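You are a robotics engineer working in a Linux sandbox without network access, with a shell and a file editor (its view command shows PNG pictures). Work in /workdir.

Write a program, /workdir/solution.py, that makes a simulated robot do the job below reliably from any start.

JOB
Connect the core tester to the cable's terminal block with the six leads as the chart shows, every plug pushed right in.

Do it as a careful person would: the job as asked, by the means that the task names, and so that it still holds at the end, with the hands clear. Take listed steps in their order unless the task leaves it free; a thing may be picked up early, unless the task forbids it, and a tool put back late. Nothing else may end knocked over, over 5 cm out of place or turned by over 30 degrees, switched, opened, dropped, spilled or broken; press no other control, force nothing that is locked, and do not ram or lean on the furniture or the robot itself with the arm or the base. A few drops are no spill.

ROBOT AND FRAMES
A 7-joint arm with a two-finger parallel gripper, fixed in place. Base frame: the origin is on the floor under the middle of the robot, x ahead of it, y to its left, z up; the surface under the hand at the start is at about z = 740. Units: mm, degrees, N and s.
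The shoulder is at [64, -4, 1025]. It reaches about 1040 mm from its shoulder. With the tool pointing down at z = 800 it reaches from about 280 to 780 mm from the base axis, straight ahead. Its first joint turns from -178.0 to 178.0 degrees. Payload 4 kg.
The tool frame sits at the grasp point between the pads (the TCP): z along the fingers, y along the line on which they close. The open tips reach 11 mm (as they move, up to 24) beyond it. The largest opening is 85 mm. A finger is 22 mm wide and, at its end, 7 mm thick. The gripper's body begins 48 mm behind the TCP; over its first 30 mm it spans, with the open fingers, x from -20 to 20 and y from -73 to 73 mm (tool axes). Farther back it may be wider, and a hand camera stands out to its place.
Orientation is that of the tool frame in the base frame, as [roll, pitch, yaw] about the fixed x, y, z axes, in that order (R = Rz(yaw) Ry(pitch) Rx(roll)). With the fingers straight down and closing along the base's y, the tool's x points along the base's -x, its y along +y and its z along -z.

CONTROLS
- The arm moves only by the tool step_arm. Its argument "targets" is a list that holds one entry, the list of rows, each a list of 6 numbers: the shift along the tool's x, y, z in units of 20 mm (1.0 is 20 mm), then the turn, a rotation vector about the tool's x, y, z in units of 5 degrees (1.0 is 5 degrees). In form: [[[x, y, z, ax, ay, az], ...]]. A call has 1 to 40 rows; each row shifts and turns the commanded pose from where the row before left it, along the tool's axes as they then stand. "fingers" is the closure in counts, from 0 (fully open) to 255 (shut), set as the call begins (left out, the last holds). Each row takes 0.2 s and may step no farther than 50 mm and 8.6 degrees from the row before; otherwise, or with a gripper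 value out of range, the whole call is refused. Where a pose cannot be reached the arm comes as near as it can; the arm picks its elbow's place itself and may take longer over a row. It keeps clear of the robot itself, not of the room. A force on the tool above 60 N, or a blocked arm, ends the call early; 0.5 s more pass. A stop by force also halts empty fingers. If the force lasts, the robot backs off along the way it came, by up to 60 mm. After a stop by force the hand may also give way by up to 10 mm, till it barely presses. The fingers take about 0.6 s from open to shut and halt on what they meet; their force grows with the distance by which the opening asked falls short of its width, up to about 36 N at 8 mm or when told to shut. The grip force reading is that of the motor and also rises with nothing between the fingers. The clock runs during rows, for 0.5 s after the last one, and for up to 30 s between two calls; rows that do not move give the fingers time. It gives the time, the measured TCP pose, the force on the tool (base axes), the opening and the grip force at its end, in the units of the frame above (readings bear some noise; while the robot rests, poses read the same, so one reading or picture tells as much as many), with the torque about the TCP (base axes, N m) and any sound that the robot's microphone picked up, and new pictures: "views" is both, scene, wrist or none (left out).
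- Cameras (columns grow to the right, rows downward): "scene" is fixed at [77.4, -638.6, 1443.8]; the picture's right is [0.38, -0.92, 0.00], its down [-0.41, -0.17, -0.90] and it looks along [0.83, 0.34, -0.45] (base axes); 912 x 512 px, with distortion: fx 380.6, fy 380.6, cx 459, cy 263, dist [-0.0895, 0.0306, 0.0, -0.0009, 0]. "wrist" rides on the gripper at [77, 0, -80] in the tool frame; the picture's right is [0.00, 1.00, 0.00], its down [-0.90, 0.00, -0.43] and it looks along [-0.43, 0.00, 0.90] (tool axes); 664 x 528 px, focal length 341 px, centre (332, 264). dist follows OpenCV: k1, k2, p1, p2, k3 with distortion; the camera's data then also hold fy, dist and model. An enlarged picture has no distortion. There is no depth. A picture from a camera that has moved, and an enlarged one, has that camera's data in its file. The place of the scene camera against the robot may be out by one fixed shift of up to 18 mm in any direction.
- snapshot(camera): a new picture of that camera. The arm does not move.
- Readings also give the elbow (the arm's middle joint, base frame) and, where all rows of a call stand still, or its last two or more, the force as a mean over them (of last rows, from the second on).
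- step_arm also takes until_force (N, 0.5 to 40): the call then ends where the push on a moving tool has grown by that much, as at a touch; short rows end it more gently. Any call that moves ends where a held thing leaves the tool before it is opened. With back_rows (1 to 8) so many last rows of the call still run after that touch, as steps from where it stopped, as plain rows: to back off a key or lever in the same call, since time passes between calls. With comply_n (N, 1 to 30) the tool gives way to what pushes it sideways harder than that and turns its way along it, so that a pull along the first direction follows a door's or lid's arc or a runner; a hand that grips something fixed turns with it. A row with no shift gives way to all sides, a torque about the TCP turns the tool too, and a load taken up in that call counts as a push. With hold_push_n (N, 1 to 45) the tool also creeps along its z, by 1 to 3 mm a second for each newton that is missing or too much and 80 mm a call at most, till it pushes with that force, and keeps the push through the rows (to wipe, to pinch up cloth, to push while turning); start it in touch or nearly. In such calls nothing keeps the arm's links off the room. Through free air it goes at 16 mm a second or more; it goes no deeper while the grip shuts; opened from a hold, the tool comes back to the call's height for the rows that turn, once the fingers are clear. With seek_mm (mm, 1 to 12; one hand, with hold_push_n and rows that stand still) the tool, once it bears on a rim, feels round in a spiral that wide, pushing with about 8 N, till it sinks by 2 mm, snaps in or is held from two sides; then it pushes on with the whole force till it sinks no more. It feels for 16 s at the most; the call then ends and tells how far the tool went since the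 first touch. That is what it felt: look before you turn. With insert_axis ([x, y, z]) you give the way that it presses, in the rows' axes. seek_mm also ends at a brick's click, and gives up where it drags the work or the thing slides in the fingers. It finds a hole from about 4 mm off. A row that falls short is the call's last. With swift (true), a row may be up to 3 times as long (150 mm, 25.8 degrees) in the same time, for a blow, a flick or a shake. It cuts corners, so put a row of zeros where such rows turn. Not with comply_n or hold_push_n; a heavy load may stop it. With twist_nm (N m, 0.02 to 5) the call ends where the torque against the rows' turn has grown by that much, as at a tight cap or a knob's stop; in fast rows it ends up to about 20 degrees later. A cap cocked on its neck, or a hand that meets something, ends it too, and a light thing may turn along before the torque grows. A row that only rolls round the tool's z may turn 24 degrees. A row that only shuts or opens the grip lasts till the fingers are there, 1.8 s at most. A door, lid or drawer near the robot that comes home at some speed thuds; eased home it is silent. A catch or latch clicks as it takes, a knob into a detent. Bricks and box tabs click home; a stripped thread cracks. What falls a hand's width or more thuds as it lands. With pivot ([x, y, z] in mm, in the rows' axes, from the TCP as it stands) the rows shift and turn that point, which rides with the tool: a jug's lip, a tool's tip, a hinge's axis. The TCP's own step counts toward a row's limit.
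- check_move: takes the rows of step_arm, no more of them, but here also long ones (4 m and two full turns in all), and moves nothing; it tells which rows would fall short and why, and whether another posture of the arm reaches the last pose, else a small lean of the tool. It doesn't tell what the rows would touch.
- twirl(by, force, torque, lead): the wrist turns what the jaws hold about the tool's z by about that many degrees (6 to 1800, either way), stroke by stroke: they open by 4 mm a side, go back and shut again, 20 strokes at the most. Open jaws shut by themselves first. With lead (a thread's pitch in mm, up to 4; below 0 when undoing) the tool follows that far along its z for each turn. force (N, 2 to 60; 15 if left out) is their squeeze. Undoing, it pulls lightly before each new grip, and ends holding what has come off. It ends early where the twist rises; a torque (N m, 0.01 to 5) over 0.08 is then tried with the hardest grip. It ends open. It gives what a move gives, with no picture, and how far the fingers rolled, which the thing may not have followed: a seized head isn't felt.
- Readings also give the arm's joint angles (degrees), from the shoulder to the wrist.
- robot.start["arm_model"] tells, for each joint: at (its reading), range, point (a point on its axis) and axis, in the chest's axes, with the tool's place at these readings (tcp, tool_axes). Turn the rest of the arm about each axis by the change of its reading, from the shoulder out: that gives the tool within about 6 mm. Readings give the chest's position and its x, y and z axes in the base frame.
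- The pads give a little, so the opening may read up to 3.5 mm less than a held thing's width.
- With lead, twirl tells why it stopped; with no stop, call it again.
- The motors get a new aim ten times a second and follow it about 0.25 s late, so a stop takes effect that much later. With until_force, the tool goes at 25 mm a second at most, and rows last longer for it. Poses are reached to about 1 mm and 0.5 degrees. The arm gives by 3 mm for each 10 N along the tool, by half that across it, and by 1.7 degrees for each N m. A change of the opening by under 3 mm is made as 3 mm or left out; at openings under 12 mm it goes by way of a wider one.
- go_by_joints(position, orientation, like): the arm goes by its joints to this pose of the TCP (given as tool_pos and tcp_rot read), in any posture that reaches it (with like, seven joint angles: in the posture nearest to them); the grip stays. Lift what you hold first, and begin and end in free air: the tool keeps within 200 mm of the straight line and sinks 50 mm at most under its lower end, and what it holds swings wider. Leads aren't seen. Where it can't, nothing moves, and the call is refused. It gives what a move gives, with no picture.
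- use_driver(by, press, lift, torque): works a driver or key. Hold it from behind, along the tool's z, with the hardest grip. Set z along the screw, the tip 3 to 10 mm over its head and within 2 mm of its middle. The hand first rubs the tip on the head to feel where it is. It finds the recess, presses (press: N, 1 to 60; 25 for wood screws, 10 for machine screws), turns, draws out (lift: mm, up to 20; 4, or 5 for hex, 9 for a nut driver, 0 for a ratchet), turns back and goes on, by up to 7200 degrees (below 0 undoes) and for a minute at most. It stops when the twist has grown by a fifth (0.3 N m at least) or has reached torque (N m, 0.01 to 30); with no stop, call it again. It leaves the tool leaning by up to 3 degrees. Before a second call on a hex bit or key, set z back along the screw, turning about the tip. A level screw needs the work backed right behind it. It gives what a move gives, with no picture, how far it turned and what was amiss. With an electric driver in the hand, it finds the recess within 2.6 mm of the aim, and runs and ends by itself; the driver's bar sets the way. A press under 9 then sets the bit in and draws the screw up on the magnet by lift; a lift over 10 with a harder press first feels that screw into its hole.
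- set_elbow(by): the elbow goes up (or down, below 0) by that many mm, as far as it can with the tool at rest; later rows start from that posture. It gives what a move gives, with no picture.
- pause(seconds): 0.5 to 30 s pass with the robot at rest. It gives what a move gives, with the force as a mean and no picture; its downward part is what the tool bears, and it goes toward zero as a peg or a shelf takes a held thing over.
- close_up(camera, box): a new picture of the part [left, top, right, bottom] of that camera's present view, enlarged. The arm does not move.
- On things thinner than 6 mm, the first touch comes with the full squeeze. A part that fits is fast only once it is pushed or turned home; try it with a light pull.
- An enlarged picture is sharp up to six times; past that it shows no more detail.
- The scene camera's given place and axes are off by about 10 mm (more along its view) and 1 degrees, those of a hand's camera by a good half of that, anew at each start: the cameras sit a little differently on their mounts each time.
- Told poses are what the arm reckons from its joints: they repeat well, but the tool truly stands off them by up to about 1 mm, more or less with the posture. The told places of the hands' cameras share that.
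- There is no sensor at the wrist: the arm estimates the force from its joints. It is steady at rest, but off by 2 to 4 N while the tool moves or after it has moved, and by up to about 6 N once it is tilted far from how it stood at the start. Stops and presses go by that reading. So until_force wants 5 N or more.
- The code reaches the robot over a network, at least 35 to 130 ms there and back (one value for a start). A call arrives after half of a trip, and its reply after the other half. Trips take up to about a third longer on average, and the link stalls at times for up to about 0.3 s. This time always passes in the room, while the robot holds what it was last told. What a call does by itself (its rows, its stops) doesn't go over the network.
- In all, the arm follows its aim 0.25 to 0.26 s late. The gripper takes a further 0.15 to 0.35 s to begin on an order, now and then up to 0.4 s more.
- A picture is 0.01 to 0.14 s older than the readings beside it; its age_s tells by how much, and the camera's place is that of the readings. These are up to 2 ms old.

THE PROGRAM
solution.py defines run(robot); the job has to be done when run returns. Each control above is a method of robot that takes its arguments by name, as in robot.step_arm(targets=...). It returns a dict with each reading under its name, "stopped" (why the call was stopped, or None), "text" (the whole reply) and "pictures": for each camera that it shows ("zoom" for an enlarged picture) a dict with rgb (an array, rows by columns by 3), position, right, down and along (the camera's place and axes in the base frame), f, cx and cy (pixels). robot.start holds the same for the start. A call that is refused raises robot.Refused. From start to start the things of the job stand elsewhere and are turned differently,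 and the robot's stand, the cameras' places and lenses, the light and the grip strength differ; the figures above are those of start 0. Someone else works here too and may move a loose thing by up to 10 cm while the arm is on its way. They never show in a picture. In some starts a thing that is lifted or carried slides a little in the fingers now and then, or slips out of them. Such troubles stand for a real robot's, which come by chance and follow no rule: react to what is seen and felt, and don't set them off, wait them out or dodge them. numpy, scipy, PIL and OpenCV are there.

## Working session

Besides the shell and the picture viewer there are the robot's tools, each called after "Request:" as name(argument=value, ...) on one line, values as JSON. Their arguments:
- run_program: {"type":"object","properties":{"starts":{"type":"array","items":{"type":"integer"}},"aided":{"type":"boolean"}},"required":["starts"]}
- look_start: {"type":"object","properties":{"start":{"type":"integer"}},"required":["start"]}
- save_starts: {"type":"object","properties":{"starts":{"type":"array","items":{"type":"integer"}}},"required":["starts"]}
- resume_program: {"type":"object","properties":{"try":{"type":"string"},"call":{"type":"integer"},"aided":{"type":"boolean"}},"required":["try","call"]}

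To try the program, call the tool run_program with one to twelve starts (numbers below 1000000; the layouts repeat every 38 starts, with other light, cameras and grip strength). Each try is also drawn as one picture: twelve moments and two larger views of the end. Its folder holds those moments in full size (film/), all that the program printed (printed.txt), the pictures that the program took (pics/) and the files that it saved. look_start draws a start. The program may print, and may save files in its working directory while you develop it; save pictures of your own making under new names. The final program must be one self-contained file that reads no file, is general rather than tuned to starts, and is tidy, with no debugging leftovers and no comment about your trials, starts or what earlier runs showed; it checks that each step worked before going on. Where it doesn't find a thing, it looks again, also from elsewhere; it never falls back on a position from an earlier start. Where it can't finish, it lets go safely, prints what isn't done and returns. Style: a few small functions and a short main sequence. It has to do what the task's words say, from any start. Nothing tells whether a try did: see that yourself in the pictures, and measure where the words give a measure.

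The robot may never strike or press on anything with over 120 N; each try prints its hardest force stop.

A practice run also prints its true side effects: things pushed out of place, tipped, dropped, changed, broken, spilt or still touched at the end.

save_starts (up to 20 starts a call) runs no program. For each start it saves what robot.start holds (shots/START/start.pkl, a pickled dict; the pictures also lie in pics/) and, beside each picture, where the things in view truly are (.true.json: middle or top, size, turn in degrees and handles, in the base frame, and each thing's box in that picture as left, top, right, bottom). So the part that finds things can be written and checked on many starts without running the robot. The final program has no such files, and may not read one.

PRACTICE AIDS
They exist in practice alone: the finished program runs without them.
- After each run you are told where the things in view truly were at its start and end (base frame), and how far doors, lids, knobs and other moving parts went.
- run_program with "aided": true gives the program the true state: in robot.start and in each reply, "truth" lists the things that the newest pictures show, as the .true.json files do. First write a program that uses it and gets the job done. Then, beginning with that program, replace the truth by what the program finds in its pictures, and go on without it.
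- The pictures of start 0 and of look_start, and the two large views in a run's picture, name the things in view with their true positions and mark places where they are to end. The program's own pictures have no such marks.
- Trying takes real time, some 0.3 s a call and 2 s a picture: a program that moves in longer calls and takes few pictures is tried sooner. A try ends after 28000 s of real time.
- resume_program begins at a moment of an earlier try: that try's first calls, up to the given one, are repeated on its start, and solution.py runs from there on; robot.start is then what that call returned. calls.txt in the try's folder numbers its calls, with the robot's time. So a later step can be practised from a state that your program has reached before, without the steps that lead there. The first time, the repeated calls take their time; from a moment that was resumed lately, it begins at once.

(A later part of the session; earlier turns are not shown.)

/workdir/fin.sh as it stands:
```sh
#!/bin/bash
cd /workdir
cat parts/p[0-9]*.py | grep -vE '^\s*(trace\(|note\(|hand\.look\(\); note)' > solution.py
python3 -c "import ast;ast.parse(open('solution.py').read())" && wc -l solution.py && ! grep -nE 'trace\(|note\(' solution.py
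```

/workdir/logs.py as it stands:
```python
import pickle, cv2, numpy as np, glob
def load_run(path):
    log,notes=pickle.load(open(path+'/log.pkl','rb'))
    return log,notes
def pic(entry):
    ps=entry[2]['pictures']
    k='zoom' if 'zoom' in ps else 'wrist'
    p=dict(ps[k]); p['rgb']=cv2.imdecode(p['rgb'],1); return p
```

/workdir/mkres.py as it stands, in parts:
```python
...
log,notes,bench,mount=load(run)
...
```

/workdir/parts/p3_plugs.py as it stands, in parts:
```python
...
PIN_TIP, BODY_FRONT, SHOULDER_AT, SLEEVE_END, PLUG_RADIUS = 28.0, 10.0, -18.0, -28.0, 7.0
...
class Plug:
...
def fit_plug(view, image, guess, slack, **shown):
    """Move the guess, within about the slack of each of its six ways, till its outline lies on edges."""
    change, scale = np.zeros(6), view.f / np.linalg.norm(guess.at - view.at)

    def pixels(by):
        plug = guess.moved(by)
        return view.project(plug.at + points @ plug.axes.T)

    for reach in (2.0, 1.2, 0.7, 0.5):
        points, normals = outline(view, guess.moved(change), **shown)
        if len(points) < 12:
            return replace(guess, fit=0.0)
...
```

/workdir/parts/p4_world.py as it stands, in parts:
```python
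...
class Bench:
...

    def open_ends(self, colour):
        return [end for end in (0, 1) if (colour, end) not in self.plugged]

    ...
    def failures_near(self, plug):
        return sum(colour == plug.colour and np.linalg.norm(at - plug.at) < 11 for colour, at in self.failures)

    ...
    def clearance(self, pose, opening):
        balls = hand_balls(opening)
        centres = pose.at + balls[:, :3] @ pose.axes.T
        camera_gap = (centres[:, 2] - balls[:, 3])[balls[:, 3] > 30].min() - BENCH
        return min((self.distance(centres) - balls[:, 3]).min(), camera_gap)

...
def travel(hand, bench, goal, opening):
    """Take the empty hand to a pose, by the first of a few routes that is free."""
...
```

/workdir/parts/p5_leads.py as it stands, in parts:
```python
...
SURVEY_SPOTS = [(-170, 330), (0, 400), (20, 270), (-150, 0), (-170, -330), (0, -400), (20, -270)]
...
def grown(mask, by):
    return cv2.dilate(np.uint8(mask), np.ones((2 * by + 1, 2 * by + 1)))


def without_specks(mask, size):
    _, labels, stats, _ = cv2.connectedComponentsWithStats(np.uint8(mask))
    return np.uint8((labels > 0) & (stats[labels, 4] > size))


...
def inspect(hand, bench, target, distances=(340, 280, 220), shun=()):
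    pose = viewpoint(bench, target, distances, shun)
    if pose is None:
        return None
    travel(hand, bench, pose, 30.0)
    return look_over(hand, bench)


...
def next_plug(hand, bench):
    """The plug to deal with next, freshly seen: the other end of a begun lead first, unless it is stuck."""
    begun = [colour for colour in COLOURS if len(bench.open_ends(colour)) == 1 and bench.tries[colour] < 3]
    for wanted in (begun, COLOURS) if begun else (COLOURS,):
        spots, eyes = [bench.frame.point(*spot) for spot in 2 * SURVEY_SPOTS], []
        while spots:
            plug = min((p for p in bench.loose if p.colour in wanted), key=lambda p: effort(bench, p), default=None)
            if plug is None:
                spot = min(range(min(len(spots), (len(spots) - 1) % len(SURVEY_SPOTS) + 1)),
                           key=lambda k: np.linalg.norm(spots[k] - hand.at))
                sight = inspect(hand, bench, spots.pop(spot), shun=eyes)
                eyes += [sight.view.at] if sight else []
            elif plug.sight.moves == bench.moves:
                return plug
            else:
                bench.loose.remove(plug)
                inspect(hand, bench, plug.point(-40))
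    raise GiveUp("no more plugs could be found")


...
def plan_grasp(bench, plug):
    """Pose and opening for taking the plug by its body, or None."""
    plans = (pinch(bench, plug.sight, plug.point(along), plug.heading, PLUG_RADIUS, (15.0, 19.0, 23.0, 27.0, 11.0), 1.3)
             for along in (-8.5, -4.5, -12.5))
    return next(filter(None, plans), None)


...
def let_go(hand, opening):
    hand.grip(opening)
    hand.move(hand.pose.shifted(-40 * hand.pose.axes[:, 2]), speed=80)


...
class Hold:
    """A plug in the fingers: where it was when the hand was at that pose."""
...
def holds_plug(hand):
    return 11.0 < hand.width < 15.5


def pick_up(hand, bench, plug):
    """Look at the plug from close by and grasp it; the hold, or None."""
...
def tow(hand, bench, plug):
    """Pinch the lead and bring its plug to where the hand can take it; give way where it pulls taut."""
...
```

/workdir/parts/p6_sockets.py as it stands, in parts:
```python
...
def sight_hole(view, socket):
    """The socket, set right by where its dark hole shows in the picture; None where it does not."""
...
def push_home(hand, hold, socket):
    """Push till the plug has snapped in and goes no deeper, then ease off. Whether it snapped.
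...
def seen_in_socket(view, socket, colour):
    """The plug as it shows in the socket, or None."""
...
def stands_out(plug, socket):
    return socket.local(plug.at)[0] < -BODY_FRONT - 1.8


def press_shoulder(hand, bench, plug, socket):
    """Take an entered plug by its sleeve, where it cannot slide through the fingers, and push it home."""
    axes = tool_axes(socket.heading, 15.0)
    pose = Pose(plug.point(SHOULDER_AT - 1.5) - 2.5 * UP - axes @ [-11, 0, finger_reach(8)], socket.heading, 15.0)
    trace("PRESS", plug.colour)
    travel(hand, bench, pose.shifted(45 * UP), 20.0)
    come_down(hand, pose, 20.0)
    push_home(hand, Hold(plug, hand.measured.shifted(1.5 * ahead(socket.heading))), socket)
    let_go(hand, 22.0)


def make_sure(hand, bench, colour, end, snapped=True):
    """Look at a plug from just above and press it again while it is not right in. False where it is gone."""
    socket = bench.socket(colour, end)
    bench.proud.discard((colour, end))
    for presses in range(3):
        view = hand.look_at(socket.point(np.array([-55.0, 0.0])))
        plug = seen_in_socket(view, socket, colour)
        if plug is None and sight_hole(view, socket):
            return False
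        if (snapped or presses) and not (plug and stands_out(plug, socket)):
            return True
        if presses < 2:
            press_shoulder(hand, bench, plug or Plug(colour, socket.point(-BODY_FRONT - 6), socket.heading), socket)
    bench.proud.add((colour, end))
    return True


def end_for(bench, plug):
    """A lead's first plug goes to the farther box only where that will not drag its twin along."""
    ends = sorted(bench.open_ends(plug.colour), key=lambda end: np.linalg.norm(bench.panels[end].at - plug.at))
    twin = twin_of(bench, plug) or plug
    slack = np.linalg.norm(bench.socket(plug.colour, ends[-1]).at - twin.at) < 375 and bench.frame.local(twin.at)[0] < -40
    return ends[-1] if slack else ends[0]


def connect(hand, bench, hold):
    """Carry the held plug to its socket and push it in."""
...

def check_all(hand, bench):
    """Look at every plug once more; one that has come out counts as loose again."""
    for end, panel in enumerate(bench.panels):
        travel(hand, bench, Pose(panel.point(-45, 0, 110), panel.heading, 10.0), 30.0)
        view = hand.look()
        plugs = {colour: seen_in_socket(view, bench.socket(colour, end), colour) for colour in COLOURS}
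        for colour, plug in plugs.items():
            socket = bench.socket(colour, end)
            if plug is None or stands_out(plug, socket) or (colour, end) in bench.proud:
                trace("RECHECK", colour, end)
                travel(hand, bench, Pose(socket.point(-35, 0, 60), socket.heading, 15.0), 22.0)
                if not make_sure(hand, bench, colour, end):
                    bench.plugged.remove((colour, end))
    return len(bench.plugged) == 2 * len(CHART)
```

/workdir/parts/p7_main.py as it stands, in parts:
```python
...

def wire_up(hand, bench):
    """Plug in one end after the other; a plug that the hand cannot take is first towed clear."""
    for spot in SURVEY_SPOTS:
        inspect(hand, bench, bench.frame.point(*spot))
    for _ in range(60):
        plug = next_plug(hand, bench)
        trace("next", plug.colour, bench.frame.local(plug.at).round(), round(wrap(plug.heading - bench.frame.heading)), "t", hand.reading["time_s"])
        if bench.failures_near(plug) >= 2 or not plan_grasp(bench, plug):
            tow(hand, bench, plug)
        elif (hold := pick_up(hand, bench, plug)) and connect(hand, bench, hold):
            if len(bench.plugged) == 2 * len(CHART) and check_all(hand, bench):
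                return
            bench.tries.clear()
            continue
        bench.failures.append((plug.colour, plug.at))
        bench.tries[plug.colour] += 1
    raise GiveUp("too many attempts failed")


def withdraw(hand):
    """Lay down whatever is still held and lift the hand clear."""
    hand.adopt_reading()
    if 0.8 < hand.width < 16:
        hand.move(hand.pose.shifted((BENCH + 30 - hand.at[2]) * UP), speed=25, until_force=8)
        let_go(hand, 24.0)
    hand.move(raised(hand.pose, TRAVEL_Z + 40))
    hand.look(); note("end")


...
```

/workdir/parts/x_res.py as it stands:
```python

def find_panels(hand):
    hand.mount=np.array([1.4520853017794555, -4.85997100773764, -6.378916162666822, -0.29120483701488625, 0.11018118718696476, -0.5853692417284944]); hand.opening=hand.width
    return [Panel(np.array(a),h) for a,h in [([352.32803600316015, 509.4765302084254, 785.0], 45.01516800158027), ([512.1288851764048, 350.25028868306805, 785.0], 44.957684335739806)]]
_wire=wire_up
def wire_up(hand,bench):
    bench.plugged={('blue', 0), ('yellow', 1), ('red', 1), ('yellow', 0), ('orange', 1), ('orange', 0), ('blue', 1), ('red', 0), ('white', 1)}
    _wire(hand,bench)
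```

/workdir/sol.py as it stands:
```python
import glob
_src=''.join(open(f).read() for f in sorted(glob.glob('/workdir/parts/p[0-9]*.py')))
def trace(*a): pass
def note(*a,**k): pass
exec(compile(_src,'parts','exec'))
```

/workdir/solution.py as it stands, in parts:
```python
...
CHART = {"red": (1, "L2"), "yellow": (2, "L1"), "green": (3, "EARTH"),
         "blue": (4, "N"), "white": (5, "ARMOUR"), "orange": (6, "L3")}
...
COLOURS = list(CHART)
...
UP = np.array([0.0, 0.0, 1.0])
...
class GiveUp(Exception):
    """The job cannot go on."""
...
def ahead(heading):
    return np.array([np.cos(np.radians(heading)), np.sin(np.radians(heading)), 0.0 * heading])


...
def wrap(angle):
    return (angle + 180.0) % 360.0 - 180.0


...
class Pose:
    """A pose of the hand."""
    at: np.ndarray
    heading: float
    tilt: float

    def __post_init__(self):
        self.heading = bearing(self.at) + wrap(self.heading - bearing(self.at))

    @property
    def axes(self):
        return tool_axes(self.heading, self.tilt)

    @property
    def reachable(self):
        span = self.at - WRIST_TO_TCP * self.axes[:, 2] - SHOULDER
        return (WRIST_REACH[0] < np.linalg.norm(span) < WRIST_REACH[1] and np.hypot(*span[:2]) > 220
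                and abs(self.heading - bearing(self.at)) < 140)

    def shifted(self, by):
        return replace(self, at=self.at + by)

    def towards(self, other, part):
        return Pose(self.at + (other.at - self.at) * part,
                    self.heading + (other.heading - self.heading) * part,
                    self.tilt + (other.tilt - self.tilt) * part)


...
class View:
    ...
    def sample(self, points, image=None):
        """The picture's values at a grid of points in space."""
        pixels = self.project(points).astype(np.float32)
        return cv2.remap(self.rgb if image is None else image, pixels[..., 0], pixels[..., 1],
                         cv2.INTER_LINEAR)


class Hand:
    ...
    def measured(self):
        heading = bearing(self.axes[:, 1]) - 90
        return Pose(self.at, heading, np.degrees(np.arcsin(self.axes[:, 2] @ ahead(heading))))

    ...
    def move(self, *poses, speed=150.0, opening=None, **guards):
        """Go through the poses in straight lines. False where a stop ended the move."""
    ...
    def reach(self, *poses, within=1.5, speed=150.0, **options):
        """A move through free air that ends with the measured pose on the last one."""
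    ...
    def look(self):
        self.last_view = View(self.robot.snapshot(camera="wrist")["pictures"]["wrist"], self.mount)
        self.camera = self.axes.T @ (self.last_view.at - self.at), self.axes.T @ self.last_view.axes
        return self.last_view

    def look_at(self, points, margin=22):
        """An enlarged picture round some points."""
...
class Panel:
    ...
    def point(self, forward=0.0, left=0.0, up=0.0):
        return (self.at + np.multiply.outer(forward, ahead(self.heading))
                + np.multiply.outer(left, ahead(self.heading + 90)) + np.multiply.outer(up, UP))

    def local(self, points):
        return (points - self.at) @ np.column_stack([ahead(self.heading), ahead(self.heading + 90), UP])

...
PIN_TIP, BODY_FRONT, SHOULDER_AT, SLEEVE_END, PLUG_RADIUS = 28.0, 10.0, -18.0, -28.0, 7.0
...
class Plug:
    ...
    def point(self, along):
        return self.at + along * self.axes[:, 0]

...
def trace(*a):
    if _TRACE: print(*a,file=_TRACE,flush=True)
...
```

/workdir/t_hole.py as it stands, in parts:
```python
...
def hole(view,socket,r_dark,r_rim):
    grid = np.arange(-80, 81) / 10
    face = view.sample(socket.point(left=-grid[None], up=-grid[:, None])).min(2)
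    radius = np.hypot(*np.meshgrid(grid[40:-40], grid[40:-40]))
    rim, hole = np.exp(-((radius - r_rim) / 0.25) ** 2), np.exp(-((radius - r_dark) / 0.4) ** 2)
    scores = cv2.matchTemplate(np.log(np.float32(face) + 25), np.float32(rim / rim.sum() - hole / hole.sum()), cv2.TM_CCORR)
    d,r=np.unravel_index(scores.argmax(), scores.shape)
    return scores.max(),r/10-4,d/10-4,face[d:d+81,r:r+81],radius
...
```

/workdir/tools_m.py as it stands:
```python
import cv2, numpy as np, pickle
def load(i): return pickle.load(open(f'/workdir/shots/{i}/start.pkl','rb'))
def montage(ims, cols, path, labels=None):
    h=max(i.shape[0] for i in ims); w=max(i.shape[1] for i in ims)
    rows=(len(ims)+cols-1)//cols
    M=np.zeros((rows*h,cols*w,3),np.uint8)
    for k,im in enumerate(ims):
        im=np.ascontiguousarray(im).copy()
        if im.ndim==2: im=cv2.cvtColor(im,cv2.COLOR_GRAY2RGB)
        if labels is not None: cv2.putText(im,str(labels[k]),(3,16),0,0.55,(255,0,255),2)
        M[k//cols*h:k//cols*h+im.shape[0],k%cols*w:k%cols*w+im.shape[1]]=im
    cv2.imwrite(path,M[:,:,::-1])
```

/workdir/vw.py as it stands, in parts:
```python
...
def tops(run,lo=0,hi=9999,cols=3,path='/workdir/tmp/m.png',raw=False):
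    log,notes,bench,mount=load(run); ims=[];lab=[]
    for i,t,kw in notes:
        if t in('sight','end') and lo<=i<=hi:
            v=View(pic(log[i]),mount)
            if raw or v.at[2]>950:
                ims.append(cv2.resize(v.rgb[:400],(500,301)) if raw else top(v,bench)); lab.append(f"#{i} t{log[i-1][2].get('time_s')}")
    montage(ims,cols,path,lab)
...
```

```bash
cd /workdir; grep -n -A75 'connect white 0' runs/017_start32/trace.txt | grep -vE 'sees' | cut -c1-190 | head -62
```

```text
264:connect white 0
265-      #213 t329.8 n6 [379.3, -394.5, 832.0] [-179.8, 15.3, 111.7] F [1.0, -1.8, 0.4] w 13.6 J [-81, 46, -53, 106, -114, -47, -75]
266-      #214 t335.2 n24 [509.3, 62.8, 802.2] [-179.7, 15.2, 179.9] F [0.5, -2.2, 0.2] w 12.8 J [-29, 51, -60, 118, -100, -47, -81]
267-      #215 t336.1 n2 [508.4, 62.9, 804.9] [179.8, 15.3, -179.7] F [0.5, -1.8, 0.0] w 12.8 J [-30, 50, -61, 118, -100, -46, -80]
268-   held [-1.5 -0.7 -0.5] p 2.1 fit 0.52 slid [-6.2 -1.   1.6] -7.2 0.72 SLID
269-   hole 1.04 right 0.0 down 0.4
270-      #217 t337.7 n3 [514.3, 63.2, 801.7] [180.0, 22.3, -179.2] F [1.2, -2.6, -0.6] w 12.8 J [-28, 49, -58, 124, -84, -43, -96]
271-      #218 t338.6 n2 [515.6, 63.9, 801.8] [180.0, 22.3, -179.2] F [0.6, -2.9, -0.7] w 12.8 J [-28, 49, -58, 124, -84, -43, -95]
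272-      #219 t339.8 n3 [518.1, 63.8, 801.3] [-180.0, 22.2, -179.2] F [-0.9, -1.7, 0.1] w 12.8 J [-28, 49, -57, 124, -85, -42, -94]
273-   at [-2.   0.1 -0.2]
274-      #220 t341.3 n7 [518.8, 63.6, 801.2] [-179.9, 21.9, -179.1] F [0.8, -1.6, -0.5] w 12.8 J [-28, 49, -57, 123, -86, -42, -94] stopped in row 4: the force on the tool changed by as muc
275-   in [-1.4 -0.  -0.5]
276-   held [0.2 0.1 0.2] p 1.1 fit 0.71 slid [ 1.7  0.  -0.3] 0.8 0.78 SLID
277-MISS
278-      #222 t343.0 n4 [506.1, 64.2, 800.6] [179.7, 22.6, -179.2] F [1.8, -1.9, -0.8] w 12.8 J [-28, 48, -57, 126, -82, -42, -98]
279-      #223 t344.0 n2 [508.2, 63.6, 800.8] [179.7, 22.5, -179.7] F [1.3, -1.9, -0.4] w 12.8 J [-28, 48, -57, 126, -82, -42, -98]
280-   held [ 0.5  0.  -0.4] p 3.4 fit 0.64 slid [-2.5  1.4  3.3] -15.4 0.66 
281-   hole 0.82 right -0.2 down 0.1
282-      #225 t345.4 n2 [513.0, 64.6, 802.9] [179.8, 19.0, -179.7] F [1.4, -1.2, -2.0] w 12.8 J [-28, 48, -57, 121, -93, -42, -88]
283-      #226 t346.3 n2 [515.2, 63.9, 801.9] [179.8, 19.0, -179.7] F [1.5, -1.3, -1.3] w 12.8 J [-28, 49, -57, 121, -93, -42, -87]
284-      #227 t347.3 n2 [517.9, 63.5, 803.4] [179.8, 19.1, -179.7] F [1.6, -0.9, -0.2] w 12.8 J [-28, 48, -57, 121, -93, -42, -86]
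285-   at [-1.2 -0.3  0.9]
286-      #228 t348.8 n6 [520.3, 63.3, 803.0] [179.8, 19.0, -179.6] F [1.4, -0.9, -0.3] w 12.8 J [-28, 49, -57, 120, -94, -42, -86] stopped in row 5: the force on the tool changed by as much
287-   in [ 1.1 -0.4  0.5]
288-   held [0.  0.5 0.1] p -2.2 fit 0.73 slid [-0.9  0.8  1.1] -4.8 0.74 
289-MISS
290-      #230 t350.5 n4 [506.8, 63.3, 803.1] [179.8, 19.0, -179.7] F [1.5, -2.6, -0.2] w 12.8 J [-28, 48, -57, 123, -92, -41, -89]
291-      #231 t351.5 n2 [508.6, 63.5, 801.3] [-179.8, 20.3, -179.6] F [1.0, -2.5, -0.3] w 12.8 J [-27, 48, -56, 124, -89, -41, -92]
292-   held [ 0.9 -0.8 -0.1] p 2.2 fit 0.62 slid [-1.  -0.5  0.9] 0.1 0.67 
293-   hole 0.93 right -0.1 down 0.2
294-      #233 t352.8 n2 [513.4, 63.8, 802.7] [180.0, 18.0, -179.6] F [0.5, -1.9, -1.5] w 12.8 J [-28, 48, -57, 120, -96, -42, -85]
295-      #234 t353.8 n2 [515.6, 64.2, 802.3] [-179.9, 18.0, -179.6] F [-0.3, -1.2, -0.9] w 12.8 J [-28, 48, -57, 120, -96, -42, -84]
296-      #235 t354.7 n2 [517.2, 63.7, 802.6] [-180.0, 17.9, -179.6] F [-2.5, -0.9, 0.1] w 12.8 J [-28, 48, -57, 120, -96, -42, -84]
297-   at [-2.5 -0.2 -0.2]
298-      #236 t356.2 n7 [520.6, 63.7, 803.3] [180.0, 18.0, -179.6] F [0.2, -1.1, -0.6] w 12.8 J [-28, 48, -56, 119, -97, -42, -83] stopped in row 4: the force on the tool changed by as much
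299-   in [ 0.9 -0.2  0.6]
300-   held [-0.2  0.5  0.1] p -1.4 fit 0.7 slid [ 1.   0.4 -0.5] -1.6 0.74 
301-MISS
302-      #238 t357.9 n4 [508.0, 63.5, 802.3] [-179.9, 18.0, -179.6] F [0.6, -1.4, -0.5] w 12.8 J [-28, 47, -56, 121, -95, -41, -86]
303-      #239 t358.9 n2 [508.7, 63.0, 800.8] [-179.9, 19.8, 180.0] F [1.3, -2.0, -0.1] w 12.8 J [-27, 47, -55, 123, -90, -40, -91]
304-FAILED white held
305-      #240 t362.1 n13 [394.1, 155.4, 781.7] [-180.0, 12.0, 179.9] F [0.8, -2.4, 1.5] w 12.8 J [-9, 47, -56, 130, -96, -44, -110]
306-      #241 t363.7 n5 [394.4, 155.1, 768.4] [-180.0, 12.3, 179.9] F [-0.2, -2.3, 7.4] w 12.8 J [-7, 48, -54, 131, -92, -44, -114]
307-      #242 t365.9 n4 [394.0, 155.0, 768.4] [-180.0, 12.3, 179.9] F [0.3, -1.8, 1.7] w 24.8 J [-7, 48, -54, 131, -92, -44, -114]
308-      #243 t367.2 n4 [386.0, 155.2, 805.8] [-180.0, 12.3, 180.0] F [0.3, -1.5, -0.2] w 24.3 J [-10, 42, -59, 131, -102, -44, -106]
309-      #244 t368.7 n4 [385.9, 155.3, 868.5] [-180.0, 12.3, 179.9] F [1.3, -1.4, -0.7] w 24.3 J [-19, 36, -70, 127, -118, -49, -92]
310-      #245 t370.5 n6 [342.8, 155.5, 994.6] [180.0, 0.1, -179.9] F [-0.4, -0.8, -0.7] w 29.6 J [-33, 32, -92, 109, -146, -75, -69]
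311-      #246 t371.5 n2 [343.7, 155.2, 997.0] [-179.9, 0.1, -180.0] F [-1.4, -0.8, -0.1] w 29.6 J [-33, 32, -92, 109, -146, -75, -69]
313-next white [-124.  120.    7.] 56 t 371.5
314-      #248 t374.7 n11 [437.3, 122.3, 847.4] [179.8, 15.2, -124.7] F [0.7, -0.2, 0.3] w 26.4 J [-40, 61, -87, 122, -107, -59, -26]
316-      #250 t378.4 n4 [427.1, 107.4, 783.1] [179.8, 15.1, -123.7] F [-0.3, -1.9, -0.3] w 26.4 J [-39, 67, -78, 128, -94, -54, -31]
317-      #251 t380.0 n5 [427.6, 107.5, 767.2] [179.8, 15.1, -123.7] F [-0.1, -1.9, -0.5] w 26.4 J [-38, 69, -76, 128, -91, -54, -33]
318-      #252 t381.8 n4 [427.6, 107.5, 767.2] [179.8, 15.1, -123.7] F [-0.1, -1.8, -0.5] w 12.5 J [-38, 69, -76, 128, -91, -54, -33]
319:connect white 0
320-      #253 t383.6 n6 [410.9, 82.7, 832.1] [179.8, 15.1, -123.7] F [0.2, -1.1, -0.5] w 12.5 J [-47, 62, -87, 129, -105, -57, -24]
321-      #254 t387.2 n15 [509.1, 63.1, 805.2] [-180.0, 15.0, 179.6] F [0.7, -1.2, -0.3] w 12.5 J [-32, 56, -68, 118, -97, -54, -82]
322-   held [-0.1 -0.5 -0.2] p -1.1 fit 0.86 slid [ 0.5 -0.4 -0.7] -0.7 0.86 
323-   hole 0.98 right -0.1 down 0.2
324-      #256 t388.6 n2 [510.5, 63.4, 805.5] [-180.0, 16.4, 179.3] F [0.5, -2.8, -0.9] w 12.5 J [-32, 55, -68, 119, -95, -53, -84]
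325-      #257 t389.6 n2 [512.7, 63.6, 804.2] [180.0, 16.3, 179.2] F [0.6, -2.4, -0.1] w 12.5 J [-32, 55, -67, 119, -95, -53, -84]
326-      #258 t390.5 n2 [515.1, 64.0, 805.6] [180.0, 16.3, 179.2] F [0.7, -2.4, -0.4] w 12.5 J [-32, 55, -67, 118, -96, -53, -84]
327-   at [-1.5 -0.1  0.8]
```

```bash
cd /workdir; for s in 66 33 36 78 63; do echo == $s; grep -B4 -A1 'left the tool' runs/017_start$s/trace.txt | grep -v sees | cut -c1-230; done; cat vw.py | head -60
```

```text
== 66
      #95 t142.7 n4 [632.1, 319.9, 783.0] [179.7, 14.7, 179.3] F [0.0, 1.1, 0.1] w 25.9 J [10, 64, -50, 73, -115, -59, -72]
      #96 t144.3 n5 [632.4, 319.1, 766.9] [179.8, 14.7, 179.3] F [0.2, 1.3, 0.4] w 25.9 J [10, 66, -49, 73, -114, -58, -73]
      #97 t146.1 n4 [632.5, 319.1, 767.1] [179.8, 14.7, 179.3] F [0.3, 1.3, 0.7] w 13.4 J [10, 66, -49, 73, -114, -58, -73]
connect red 0
      #98 t148.0 n6 [603.0, 319.8, 832.2] [179.7, 14.7, 179.3] F [0.8, 0.9, -1.0] w 0.0 J [10, 58, -52, 77, -118, -62, -74] heard: thud stopped in row 6: the held thing left the tool; the commanded pose is now the measured one
FAILED red held
--
      #129 t193.2 n4 [587.6, 358.5, 782.7] [180.0, 14.8, -179.2] F [0.4, -0.2, -0.2] w 26.2 J [16, 62, -46, 77, -117, -57, -77]
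      #130 t194.8 n5 [588.3, 358.1, 767.0] [-179.9, 14.8, -179.2] F [0.4, -0.2, -1.1] w 26.2 J [16, 63, -46, 77, -115, -56, -79]
      #131 t196.6 n4 [588.3, 358.1, 767.2] [-179.9, 14.8, -179.2] F [0.6, -0.3, -0.9] w 13.4 J [16, 63, -46, 77, -115, -56, -79]
connect red 1
      #132 t198.5 n6 [558.2, 358.3, 831.4] [-179.9, 14.8, -179.2] F [-1.3, 0.9, -0.9] w 0.0 J [16, 56, -49, 80, -119, -60, -79] heard: thud stopped in row 6: the held thing left the tool; the commanded pose is now the measured one
FAILED red held
== 33
      #210 t312.6 n2 [203.8, 608.2, 783.4] [-179.8, 15.2, -167.1] F [-0.1, -0.8, -0.4] w 26.4 J [65, 62, -40, 71, -123, -64, -104]
      #211 t314.2 n5 [204.6, 607.7, 766.7] [-179.8, 15.2, -167.1] F [-0.2, -1.8, 0.2] w 26.4 J [65, 63, -40, 72, -122, -63, -105]
      #212 t316.0 n4 [204.6, 607.7, 766.9] [-179.8, 15.2, -167.1] F [-0.2, -1.7, 0.4] w 13.6 J [65, 63, -40, 72, -122, -63, -105]
connect red 0
      #213 t317.6 n6 [176.9, 602.0, 828.7] [-179.8, 15.2, -167.1] F [-0.1, -0.7, 0.0] w 0.0 J [67, 57, -42, 72, -125, -68, -105] stopped in row 5: the held thing left the tool; the commanded pose is now the measured one
FAILED red held
== 36
      #275 t406.1 n2 [548.8, 498.1, 783.0] [-179.9, 15.3, -126.3] F [-0.1, -1.2, 1.1] w 25.9 J [22, 71, -59, 65, -115, -59, -25]
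      #276 t407.8 n5 [549.2, 497.9, 766.7] [-179.9, 15.3, -126.3] F [0.1, 0.1, 0.6] w 25.9 J [22, 72, -58, 65, -114, -57, -26]
      #277 t409.6 n4 [549.2, 497.9, 766.9] [-179.9, 15.3, -126.3] F [0.3, 0.0, 0.8] w 13.3 J [22, 72, -58, 65, -114, -57, -26]
connect blue 1
      #278 t410.9 n6 [535.8, 480.1, 815.4] [-179.8, 15.4, -126.4] F [1.0, -0.3, -0.4] w 0.0 J [19, 67, -61, 70, -116, -60, -27] stopped in row 4: the held thing left the tool; the commanded pose is now the measured one
FAILED blue held
== 78
      #132 t194.1 n2 [512.9, 179.2, 804.9] [179.8, 11.0, -179.9] F [-1.1, -0.7, -1.1] w 12.7 J [-10, 51, -55, 107, -113, -50, -80]
      #133 t195.1 n2 [515.0, 179.7, 805.7] [179.8, 11.0, -179.8] F [-0.8, -1.3, -1.9] w 12.7 J [-10, 51, -55, 106, -113, -50, -80]
      #134 t196.1 n2 [518.0, 180.6, 804.8] [179.8, 11.0, -179.8] F [-2.6, 0.2, -0.6] w 12.7 J [-10, 51, -55, 106, -113, -50, -79]
   at [-1.2  0.7 -0.6]
      #135 t197.7 n6 [525.3, 180.9, 809.8] [179.7, 11.3, -179.9] F [-0.8, 0.0, -1.7] w 0.0 J [-10, 51, -56, 105, -114, -51, -78] stopped in row 5: the held thing left the tool; the commanded pose is now the measured one
   in [6.2 0.9 4.6]
== 63
      #362 t636.6 n13 [462.0, 115.6, 839.6] [-179.9, 4.1, 152.8] F [1.2, 0.6, 0.8] w 18.0 J [-12, 37, -44, 111, -139, -46, -83]
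      #363 t639.8 n3 [462.2, 115.1, 780.4] [-179.9, 4.1, 152.8] F [0.2, 0.5, 1.1] w 18.0 J [-7, 43, -38, 114, -131, -38, -90]
      #364 t641.5 n5 [462.7, 115.1, 767.3] [-180.0, 4.3, 152.8] F [-0.3, -1.1, 8.4] w 18.0 J [-6, 44, -36, 114, -129, -36, -92]
      #365 t643.3 n4 [462.9, 115.4, 766.9] [-180.0, 4.4, 152.8] F [0.2, -0.1, 6.7] w 2.9 J [-6, 44, -36, 114, -128, -36, -92]
      #366 t644.4 n19 [462.1, 115.5, 777.9] [180.0, 4.3, 152.8] F [0.7, -1.1, 0.5] w 2.9 J [-7, 43, -37, 114, -130, -37, -91] stopped in row 1: the held thing left the tool; the commanded pose is now the measured one
      #367 t645.4 n2 [462.4, 115.1, 773.0] [180.0, 4.3, 152.8] F [0.1, 0.4, 0.1] w 2.9 J [-7, 44, -36, 114, -130, -37, -91]
import sys
from logs import *
from tools_m import montage
import sol
from sol import *
def load(run):
    d=glob.glob(f'/workdir/runs/{run}')[0]
    log,notes=load_run(d)
    b=[kw for i,t,kw in notes if t=='bench'][0]
    bench=Bench(*[Panel(np.array(a),h) for a,h in b['panels']])
    return log,notes,bench,b['mount']
def top(view,bench,scale=2.0):
    u=np.arange(170,-330,-scale); v=np.arange(580,-580,-scale)
    P=bench.frame.point(u[:,None],v[None],4.0)
    im=view.sample(P); im[(P-view.at)@view.axes[:,2]<10]=0
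    return im
def tops(run,lo=0,hi=9999,cols=3,path='/workdir/tmp/m.png',raw=False):
    log,notes,bench,mount=load(run); ims=[];lab=[]
    for i,t,kw in notes:
        if t in('sight','end') and lo<=i<=hi:
            v=View(pic(log[i]),mount)
            if raw or v.at[2]>950:
                ims.append(cv2.resize(v.rgb[:400],(500,301)) if raw else top(v,bench)); lab.append(f"#{i} t{log[i-1][2].get('time_s')}")
    montage(ims,cols,path,lab)
def draw(view,p,col,im):
    pts,_=outline(view,p)
    for q in view.project(p.at+pts@p.axes.T): cv2.circle(im,(int(q[0]*4),int(q[1]*4)),8,col,-1,cv2.LINE_AA,2)
def zooms(run,tag,lo=0,hi=9999,cols=4,n=12,path='/workdir/tmp/m.png',w=400):
    log,notes,bench,mount=load(run); ims=[];lab=[]
    for i,t,kw in notes:
        if t==tag and lo<=i<=hi:
            v=View(pic(log[i]),mount); im=v.rgb.copy()
            draw(v,Plug(**kw['best']),(255,0,255),im)
            q=v.project(kw['socket']['at']); cv2.drawMarker(im,(int(q[0]),int(q[1])),(0,255,255),0,14,1)
            ims.append(cv2.resize(im,(w,int(w*528/664)),interpolation=cv2.INTER_AREA)); lab.append(f"#{i} {kw['best']['fit']:.2f}")
    montage(ims[:n],cols,path,lab)
```

```bash
cd /workdir; grep -A22 'left the tool' runs/017_start78/trace.txt | cut -c1-200; python3 - <<'E'
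from vw import *
tops('017_start78',135,150,cols=3,raw=True)
E
```

```text
      #135 t197.7 n6 [525.3, 180.9, 809.8] [179.7, 11.3, -179.9] F [-0.8, 0.0, -1.7] w 0.0 J [-10, 51, -56, 105, -114, -51, -78] stopped in row 5: the held thing left the tool; the commanded pose is n
   in [6.2 0.9 4.6]
FAILED green held
      #136 t199.1 n4 [524.1, 181.2, 809.7] [179.7, 11.3, -179.9] F [0.2, 0.0, -0.9] w 23.9 J [-10, 51, -56, 105, -114, -51, -78]
      #137 t200.5 n4 [516.5, 181.4, 848.8] [179.7, 11.3, -179.9] F [-0.7, 1.0, 0.2] w 23.9 J [-12, 47, -59, 104, -119, -54, -74]
      #138 t201.5 n2 [516.3, 180.9, 869.9] [179.6, 11.3, -179.9] F [-0.2, 1.8, -0.1] w 23.9 J [-13, 45, -61, 103, -122, -56, -72]
      #139 t203.3 n6 [472.4, 180.8, 991.7] [-180.0, 0.2, -179.8] F [-1.3, -0.2, -1.2] w 30.1 J [-17, 40, -72, 88, -142, -80, -58]
      #140 t204.3 n2 [475.3, 181.0, 991.3] [179.8, -0.3, -179.8] F [-0.8, -0.1, -0.3] w 30.1 J [-16, 40, -72, 87, -142, -80, -58]
   sees [('green', -24.0, 102.0, 35, 0.89), ('blue', -54.0, 393.0, -15, 0.86), ('blue', -41.0, 430.0, -14, 0.83)]
next green [-24. 102.   7.] 35 t 204.3
      #142 t206.8 n8 [522.1, 142.7, 846.9] [-180.0, 19.1, -145.1] F [0.3, 1.2, -0.5] w 26.0 J [-30, 52, -70, 114, -107, -46, -42]
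   sees [('green', -24.0, 102.0, 35, 0.84)]
      #144 t210.4 n4 [522.0, 142.8, 783.0] [180.0, 19.0, -145.1] F [-0.1, 0.8, -1.0] w 26.0 J [-26, 57, -62, 116, -94, -40, -52]
      #145 t212.0 n5 [522.3, 142.7, 766.8] [180.0, 19.0, -145.1] F [-1.0, 0.9, 0.0] w 26.0 J [-25, 59, -60, 116, -91, -39, -55]
      #146 t213.8 n4 [522.2, 142.7, 766.9] [179.9, 19.0, -145.1] F [-1.3, 1.1, 0.0] w 12.4 J [-25, 59, -60, 116, -91, -39, -55]
connect green 0
      #147 t215.6 n6 [497.9, 124.6, 831.2] [180.0, 19.0, -145.1] F [0.0, 0.3, -1.7] w 12.4 J [-33, 51, -68, 119, -103, -42, -46]
      #148 t218.8 n13 [508.0, 179.6, 804.5] [-180.0, 18.6, -179.9] F [-1.6, -0.1, -1.2] w 12.4 J [-7, 47, -51, 115, -100, -44, -96]
   held [-0.3 -0.1 -0.4] p 1.9 fit 0.86 slid [-0.2 -0.1 -0.5] 2.1 0.81 
   hole 0.87 right 0.1 down -0.1
      #150 t220.1 n2 [510.4, 179.9, 805.4] [-179.9, 17.0, 179.6] F [0.0, 0.2, 0.0] w 12.4 J [-7, 48, -52, 113, -104, -45, -92]
      #151 t221.1 n2 [512.8, 180.3, 806.5] [180.0, 17.0, 179.6] F [-0.8, -1.0, 0.1] w 12.4 J [-7, 48, -52, 112, -104, -46, -92]
      #152 t222.1 n2 [515.4, 179.6, 805.7] [180.0, 17.0, 179.6] F [-1.6, 1.0, 0.1] w 12.4 J [-7, 48, -52, 112, -104, -46, -91]
```

View /workdir/tmp/m.png

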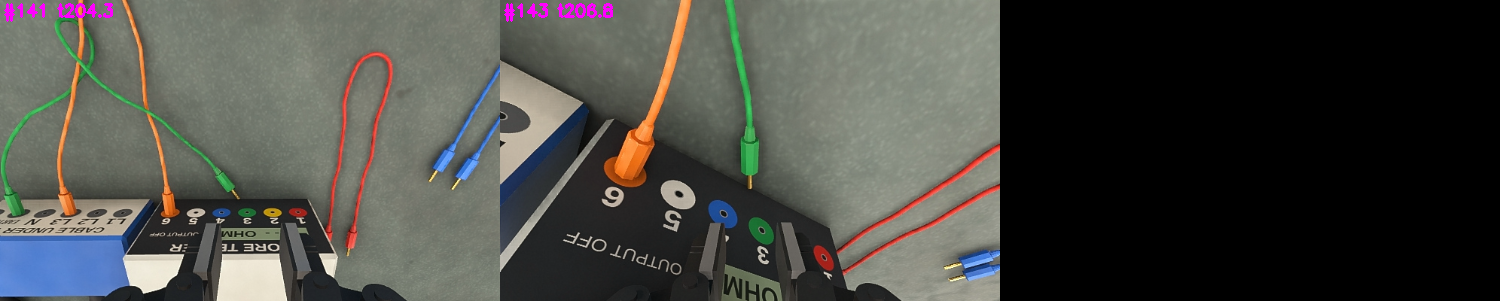

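```bash
cd /workdir; cp -r parts old/parts_v4; python3 - <<'E'
import re
def sub(path, a, b):
    s=open(path).read(); assert s.count(a)==1,(path,a,s.count(a)); open(path,'w').write(s.replace(a,b))
sub('parts/p5_leads.py','''    """The plug to deal with next, freshly seen: the other end of a begun lead first, unless it is stuck."""''',
 '''    """The plug to deal with next, freshly seen, or None. A begun lead comes first, unless it is stuck."""''')
sub('parts/p5_leads.py','''    raise GiveUp("no more plugs could be found")
''','''    return None
''')
sub('parts/p4_world.py','''    def open_ends(self, colour):''','''    @property
    def complete(self):
        return len(self.plugged) == 2 * len(CHART)

    def open_ends(self, colour):''')
sub('parts/p6_sockets.py','''    """Take an entered plug by its sleeve, where it cannot slide through the fingers, and push it home."""''',
'''    """Take an entered plug by its sleeve, where it cannot slide, and push it home. Whether it snapped."""''')
sub('parts/p6_sockets.py','''    push_home(hand, Hold(plug, hand.measured.shifted(1.5 * ahead(socket.heading))), socket)
    let_go(hand, 22.0)
''','''    snapped = push_home(hand, Hold(plug, hand.measured.shifted(1.5 * ahead(socket.heading))), socket)
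    let_go(hand, 22.0)
    return snapped
''')
s=open('parts/p6_sockets.py').read()
a=s.index('def make_sure'); b=s.index('def end_for')
s=s[:a]+'''def make_sure(hand, bench, colour, end, snapped):
    """Look at a socket from just above, press its plug again while it is not right in, and note the result."""
    socket = bench.socket(colour, end)
    bench.plugged.discard((colour, end))
    bench.proud.discard((colour, end))
    for presses in range(3):
        view = hand.look_at(socket.point(np.array([-55.0, 0.0])))
        plug = seen_in_socket(view, socket, colour)
        if plug is None and (sight_hole(view, socket) or (presses and not snapped)):
            return False
        if (snapped or presses) and not (plug and stands_out(plug, socket)):
            break
        if presses < 2:
            plug = plug or Plug(colour, socket.point(-BODY_FRONT - 6), socket.heading)
            snapped = press_shoulder(hand, bench, plug, socket) or snapped
    else:
        bench.proud.add((colour, end))
    bench.plugged.add((colour, end))
    return True


'''+s[b:]
s=s.replace('''        return False
    bench.plugged.add((colour, end))
    return True


def check_all''','''        return False
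    return True


def check_all''')
a=s.index('def check_all')
s=s[:a]+'''def check_all(hand, bench):
    """Look over both rows of sockets, and from close by at each one that is in doubt."""
    for end, panel in enumerate(bench.panels):
        travel(hand, bench, Pose(panel.point(-45, 0, 110), panel.heading, 10.0), 30.0)
        view = hand.look()
        for colour in COLOURS:
            socket = bench.socket(colour, end)
            plug = (colour, end) in bench.plugged - bench.proud and seen_in_socket(view, socket, colour)
            if not plug or stands_out(plug, socket):
                trace("RECHECK", colour, end)
                travel(hand, bench, Pose(socket.point(-35, 0, 60), socket.heading, 15.0), 22.0)
                make_sure(hand, bench, colour, end, snapped=(colour, end) in bench.plugged)


'''
open('parts/p6_sockets.py','w').write(s)
s=open('parts/p7_main.py').read()
a=s.index('def wire_up'); b=s.index('def withdraw')
s=s[:a]+'''def deal_with(hand, bench, plug):
    """Plug it in; a plug that the hand cannot take is towed clear instead."""
    trace("next", plug.colour, bench.frame.local(plug.at).round(), round(wrap(plug.heading - bench.frame.heading)), "t", hand.reading["time_s"])
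    if bench.failures_near(plug) >= 2 or not plan_grasp(bench, plug):
        tow(hand, bench, plug)
    elif (hold := pick_up(hand, bench, plug)) and connect(hand, bench, hold):
        bench.tries.clear()
        return
    bench.failures.append((plug.colour, plug.at))
    bench.tries[plug.colour] += 1


def wire_up(hand, bench):
    """Find the leads, plug in one end after the other and check them all."""
    for spot in SURVEY_SPOTS:
        inspect(hand, bench, bench.frame.point(*spot))
    for _ in range(3):
        while not bench.complete and len(bench.failures) < 50 and (plug := next_plug(hand, bench)):
            deal_with(hand, bench, plug)
        check_all(hand, bench)
        if bench.complete:
            return
    raise GiveUp("not every plug could be found and plugged in")


'''+s[b:]
open('parts/p7_main.py','w').write(s)
E
diff old/parts_v4/p6_sockets.py parts/p6_sockets.py | head -90; ./fin.sh; python3 -m pyflakes solution.py 2>&1 | head; awk 'length>120' solution.py | wc -l;  awk '{print length}' solution.py | sort -n | tail -3
```

```text
135c135
<     """Take an entered plug by its sleeve, where it cannot slide through the fingers, and push it home."""
---
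>     """Take an entered plug by its sleeve, where it cannot slide, and push it home. Whether it snapped."""
141c141
<     push_home(hand, Hold(plug, hand.measured.shifted(1.5 * ahead(socket.heading))), socket)
---
>     snapped = push_home(hand, Hold(plug, hand.measured.shifted(1.5 * ahead(socket.heading))), socket)
142a143
>     return snapped
145,146c146,147
< def make_sure(hand, bench, colour, end, snapped=True):
<     """Look at a plug from just above and press it again while it is not right in. False where it is gone."""
---
> def make_sure(hand, bench, colour, end, snapped):
>     """Look at a socket from just above, press its plug again while it is not right in, and note the result."""
147a149
>     bench.plugged.discard((colour, end))
152c154
<         if plug is None and sight_hole(view, socket):
---
>         if plug is None and (sight_hole(view, socket) or (presses and not snapped)):
155c157
<             return True
---
>             break
157,158c159,163
<             press_shoulder(hand, bench, plug or Plug(colour, socket.point(-BODY_FRONT - 6), socket.heading), socket)
<     bench.proud.add((colour, end))
---
>             plug = plug or Plug(colour, socket.point(-BODY_FRONT - 6), socket.heading)
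>             snapped = press_shoulder(hand, bench, plug, socket) or snapped
>     else:
>         bench.proud.add((colour, end))
>     bench.plugged.add((colour, end))
188d192
<     bench.plugged.add((colour, end))
193c197
<     """Look at every plug once more; one that has come out counts as loose again."""
---
>     """Look over both rows of sockets, and from close by at each one that is in doubt."""
197,198c201
<         plugs = {colour: seen_in_socket(view, bench.socket(colour, end), colour) for colour in COLOURS}
<         for colour, plug in plugs.items():
---
>         for colour in COLOURS:
200c203,204
<             if plug is None or stands_out(plug, socket) or (colour, end) in bench.proud:
---
>             plug = (colour, end) in bench.plugged - bench.proud and seen_in_socket(view, socket, colour)
>             if not plug or stands_out(plug, socket):
203,205c207
<                 if not make_sure(hand, bench, colour, end):
<                     bench.plugged.remove((colour, end))
<     return len(bench.plugged) == 2 * len(CHART)
---
>                 make_sure(hand, bench, colour, end, snapped=(colour, end) in bench.plugged)
1302 solution.py
python3.13: No module named pyflakes
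11
123
124
126
```

```bash
cd /workdir; awk 'length>120{print FILENAME": "FNR": "$0}' solution.py; python3 - <<'E'
import ast,collections
src=open('solution.py').read(); t=ast.parse(src)
use=collections.Counter()
for n in ast.walk(t):
    if isinstance(n,ast.Name) and isinstance(n.ctx,ast.Load): use[n.id]+=1
    if isinstance(n,ast.Attribute) and isinstance(n.ctx,ast.Load): use[n.attr]+=1
defs=[]
for n in ast.walk(t):
    if isinstance(n,(ast.FunctionDef,ast.ClassDef)): defs.append(n.name)
    if isinstance(n,(ast.Import,ast.ImportFrom)): defs+= [(a.asname or a.name) for a in n.names]
    if isinstance(n,ast.Name) and isinstance(n.ctx,ast.Store): defs.append(n.id)
    if isinstance(n,ast.Attribute) and isinstance(n.ctx,ast.Store): defs.append(n.attr)
print('unused',sorted({d for d in defs if not use[d]}))
print(sorted([(n.end_lineno-n.lineno+1,n.name) for n in ast.walk(t) if isinstance(n,ast.FunctionDef)])[-8:])
E
cat mkres.py; tail -4 runs/017_start35/calls.txt | cut -c1-150
```

```text
solution.py: 476:                 if all(other is pixels or cv2.pointPolygonTest(other, pixel, True) < -spacing / 3 for _, other in hulls):
solution.py: 512:         moves = np.stack([((pixels(change + 0.1 * way) - here) * normals).sum(1) for way in np.eye(6)], 1) / (0.1 * scale)
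solution.py: 517:             step = np.linalg.solve(stiff @ moves + np.diag(1 / np.square(slack)), stiff @ miss - change / np.square(slack))
solution.py: 590:     half_hand += [(0, (half + 26) * (1 - s) + knuckle * s, (tip - 52) * (1 - s) - 66 * s, 10) for s in (0, 0.33, 0.66, 1)]
solution.py: 763:         return np.linalg.norm(plug.at - self.view.at) < 480 and self.view.sample(ends, np.float32(self.open)).min() > 0.9
solution.py: 773:         own = min(radius, PLUG_RADIUS) * (np.hypot(1, ray @ side / ray[2]) - 1) + 1.5 * np.linalg.norm(ray) / self.view.f
solution.py: 791:                 parts = [cv2.connectedComponents(without_specks(masks[colour] & grown(contact, 8), 25))[1] for colour in pair]
solution.py: 874:         if all(p.reachable and bench.clearance(p, opening) > 6 for p in (pose.shifted(z * UP) for z in (0, 25, 50, 75))):
solution.py: 1075:     return hand.move(lift, speed=80) and holds_plug(hand) and hand.reach(*route[1:], goal, speed=130) and holds_plug(hand)
solution.py: 1097:     scores = cv2.matchTemplate(np.log(np.float32(face) + 25), np.float32(rim / rim.sum() - hole / hole.sum()), cv2.TM_CCORR)
solution.py: 1217:     slack = np.linalg.norm(bench.socket(plug.colour, ends[-1]).at - twin.at) < 375 and bench.frame.local(twin.at)[0] < -40
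unused ['_', '__init__', '__post_init__', 'run']
[(20, 'viewpoint'), (21, 'enter'), (21, 'pick_up'), (22, 'adjust'), (22, 'spot_tester'), (24, 'lying_plugs'), (24, 'plan_laying'), (29, 'fit_plug')]
# build a solution that resumes with the bench state of a logged run
from vw import *
run,call=sys.argv[1],int(sys.argv[2])
log,notes,bench,mount=load(run)
pl=[n for n in notes if n[1]=='sight' and n[0]<=call][-1][2]['plugged']
open('parts/x_res.py','w').write(f'''
def find_panels(hand):
    hand.mount=np.array({mount.tolist()}); hand.opening=hand.width
    return [Panel(np.array(a),h) for a,h in {[(p.at.tolist(),float(p.heading)) for p in bench.panels]}]
_wire=wire_up
def wire_up(hand,bench):
    bench.plugged={pl!r}
    _wire(hand,bench)
''')
368 561.3 s step_arm
369 561.4 s snapshot
370 563.7 s step_arm
371 563.8 s snapshot
```

```bash
cd /workdir; python3 - <<'E'
def sub(path, a, b):
    s=open(path).read(); assert s.count(a)==1,(path,a,s.count(a)); open(path,'w').write(s.replace(a,b))
P3,P4,P5,P6='parts/p3_plugs.py','parts/p4_world.py','parts/p5_leads.py','parts/p6_sockets.py'
sub(P3,'''                if all(other is pixels or cv2.pointPolygonTest(other, pixel, True) < -spacing / 3 for _, other in hulls):''',
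'''                if all(other is pixels or cv2.pointPolygonTest(other, pixel, True) < -spacing / 3
                       for _, other in hulls):''')
sub(P3,'''        moves = np.stack([((pixels(change + 0.1 * way) - here) * normals).sum(1) for way in np.eye(6)], 1) / (0.1 * scale)
''','''        nudged = np.array([pixels(change + 0.1 * way) for way in np.eye(6)])
        moves = ((nudged - here) * normals).sum(2).T / (0.1 * scale)
''')
sub(P3,'''            step = np.linalg.solve(stiff @ moves + np.diag(1 / np.square(slack)), stiff @ miss - change / np.square(slack))''',
'''            step = np.linalg.solve(stiff @ moves + prior, stiff @ miss - prior @ change)''')
sub(P3,'''    change, scale = np.zeros(6), view.f / np.linalg.norm(guess.at - view.at)
''','''    change, prior = np.zeros(6), np.diag(1 / np.square(slack))
    scale = view.f / np.linalg.norm(guess.at - view.at)
''')
sub(P4,'''    half_hand += [(0, (half + 26) * (1 - s) + knuckle * s, (tip - 52) * (1 - s) - 66 * s, 10) for s in (0, 0.33, 0.66, 1)]''',
'''    half_hand += [(0, (half + 26) * (1 - s) + knuckle * s, (tip - 52) * (1 - s) - 66 * s, 10)
                  for s in (0, 0.33, 0.66, 1)]''')
sub(P5,'''        return np.linalg.norm(plug.at - self.view.at) < 480 and self.view.sample(ends, np.float32(self.open)).min() > 0.9''',
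'''        near = np.linalg.norm(plug.at - self.view.at) < 480
        return near and self.view.sample(ends, np.float32(self.open)).min() > 0.9''')
sub(P5,'''        own = min(radius, PLUG_RADIUS) * (np.hypot(1, ray @ side / ray[2]) - 1) + 1.5 * np.linalg.norm(ray) / self.view.f
''','''        blur = 1.5 * np.linalg.norm(ray) / self.view.f
        own = min(radius, PLUG_RADIUS) * (np.hypot(1, ray @ side / ray[2]) - 1) + blur
''')
sub(P5,'''                parts = [cv2.connectedComponents(without_specks(masks[colour] & grown(contact, 8), 25))[1] for colour in pair]''',
'''                parts = [cv2.connectedComponents(without_specks(masks[colour] & grown(contact, 8), 25))[1]
                         for colour in pair]''')
sub(P5,'''        if all(p.reachable and bench.clearance(p, opening) > 6 for p in (pose.shifted(z * UP) for z in (0, 25, 50, 75))):''',
'''        descent = [pose.shifted(z * UP) for z in (0, 25, 50, 75)]
        if all(p.reachable and bench.clearance(p, opening) > 6 for p in descent):''')
sub(P6,'''    return hand.move(lift, speed=80) and holds_plug(hand) and hand.reach(*route[1:], goal, speed=130) and holds_plug(hand)''',
'''    lifted = hand.move(lift, speed=80) and holds_plug(hand)
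    return lifted and hand.reach(*route[1:], goal, speed=130) and holds_plug(hand)''')
sub(P6,'''    scores = cv2.matchTemplate(np.log(np.float32(face) + 25), np.float32(rim / rim.sum() - hole / hole.sum()), cv2.TM_CCORR)''',
'''    pattern = np.float32(rim / rim.sum() - hole / hole.sum())
    scores = cv2.matchTemplate(np.log(np.float32(face) + 25), pattern, cv2.TM_CCORR)''')
sub(P6,'''    slack = np.linalg.norm(bench.socket(plug.colour, ends[-1]).at - twin.at) < 375 and bench.frame.local(twin.at)[0] < -40
    return ends[-1] if slack else ends[0]''',
'''    span = np.linalg.norm(bench.socket(plug.colour, ends[-1]).at - twin.at)
    return ends[-1] if span < 375 and bench.frame.local(twin.at)[0] < -40 else ends[0]''')
E
./fin.sh; awk 'length>120' solution.py | wc -l; python3 mkres.py 017_start35 371; cat parts/x_res.py | cut -c1-250; ./mk.sh parts/x_res.py
```

```text
1312 solution.py
0

def find_panels(hand):
    hand.mount=np.array([5.152580553601488, -2.473271558442632, -13.099457209832819, -0.420101294998244, -0.2941771854367396, -0.607542261950468]); hand.opening=hand.width
    return [Panel(np.array(a),h) for a,h in [([610.3839108454231, 262.2072836815942, 785.0], 0.056974521211838665), ([610.2675090135033, 36.17055006043401, 785.0], 0.005371491816078191)]]
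_wire=wire_up
def wire_up(hand,bench):
    bench.plugged={('blue', 1), ('white', 0), ('green', 1), ('red', 0), ('orange', 1), ('blue', 0), ('orange', 0), ('green', 0), ('white', 1), ('yellow', 1), ('red', 1)}
    _wire(hand,bench)
```

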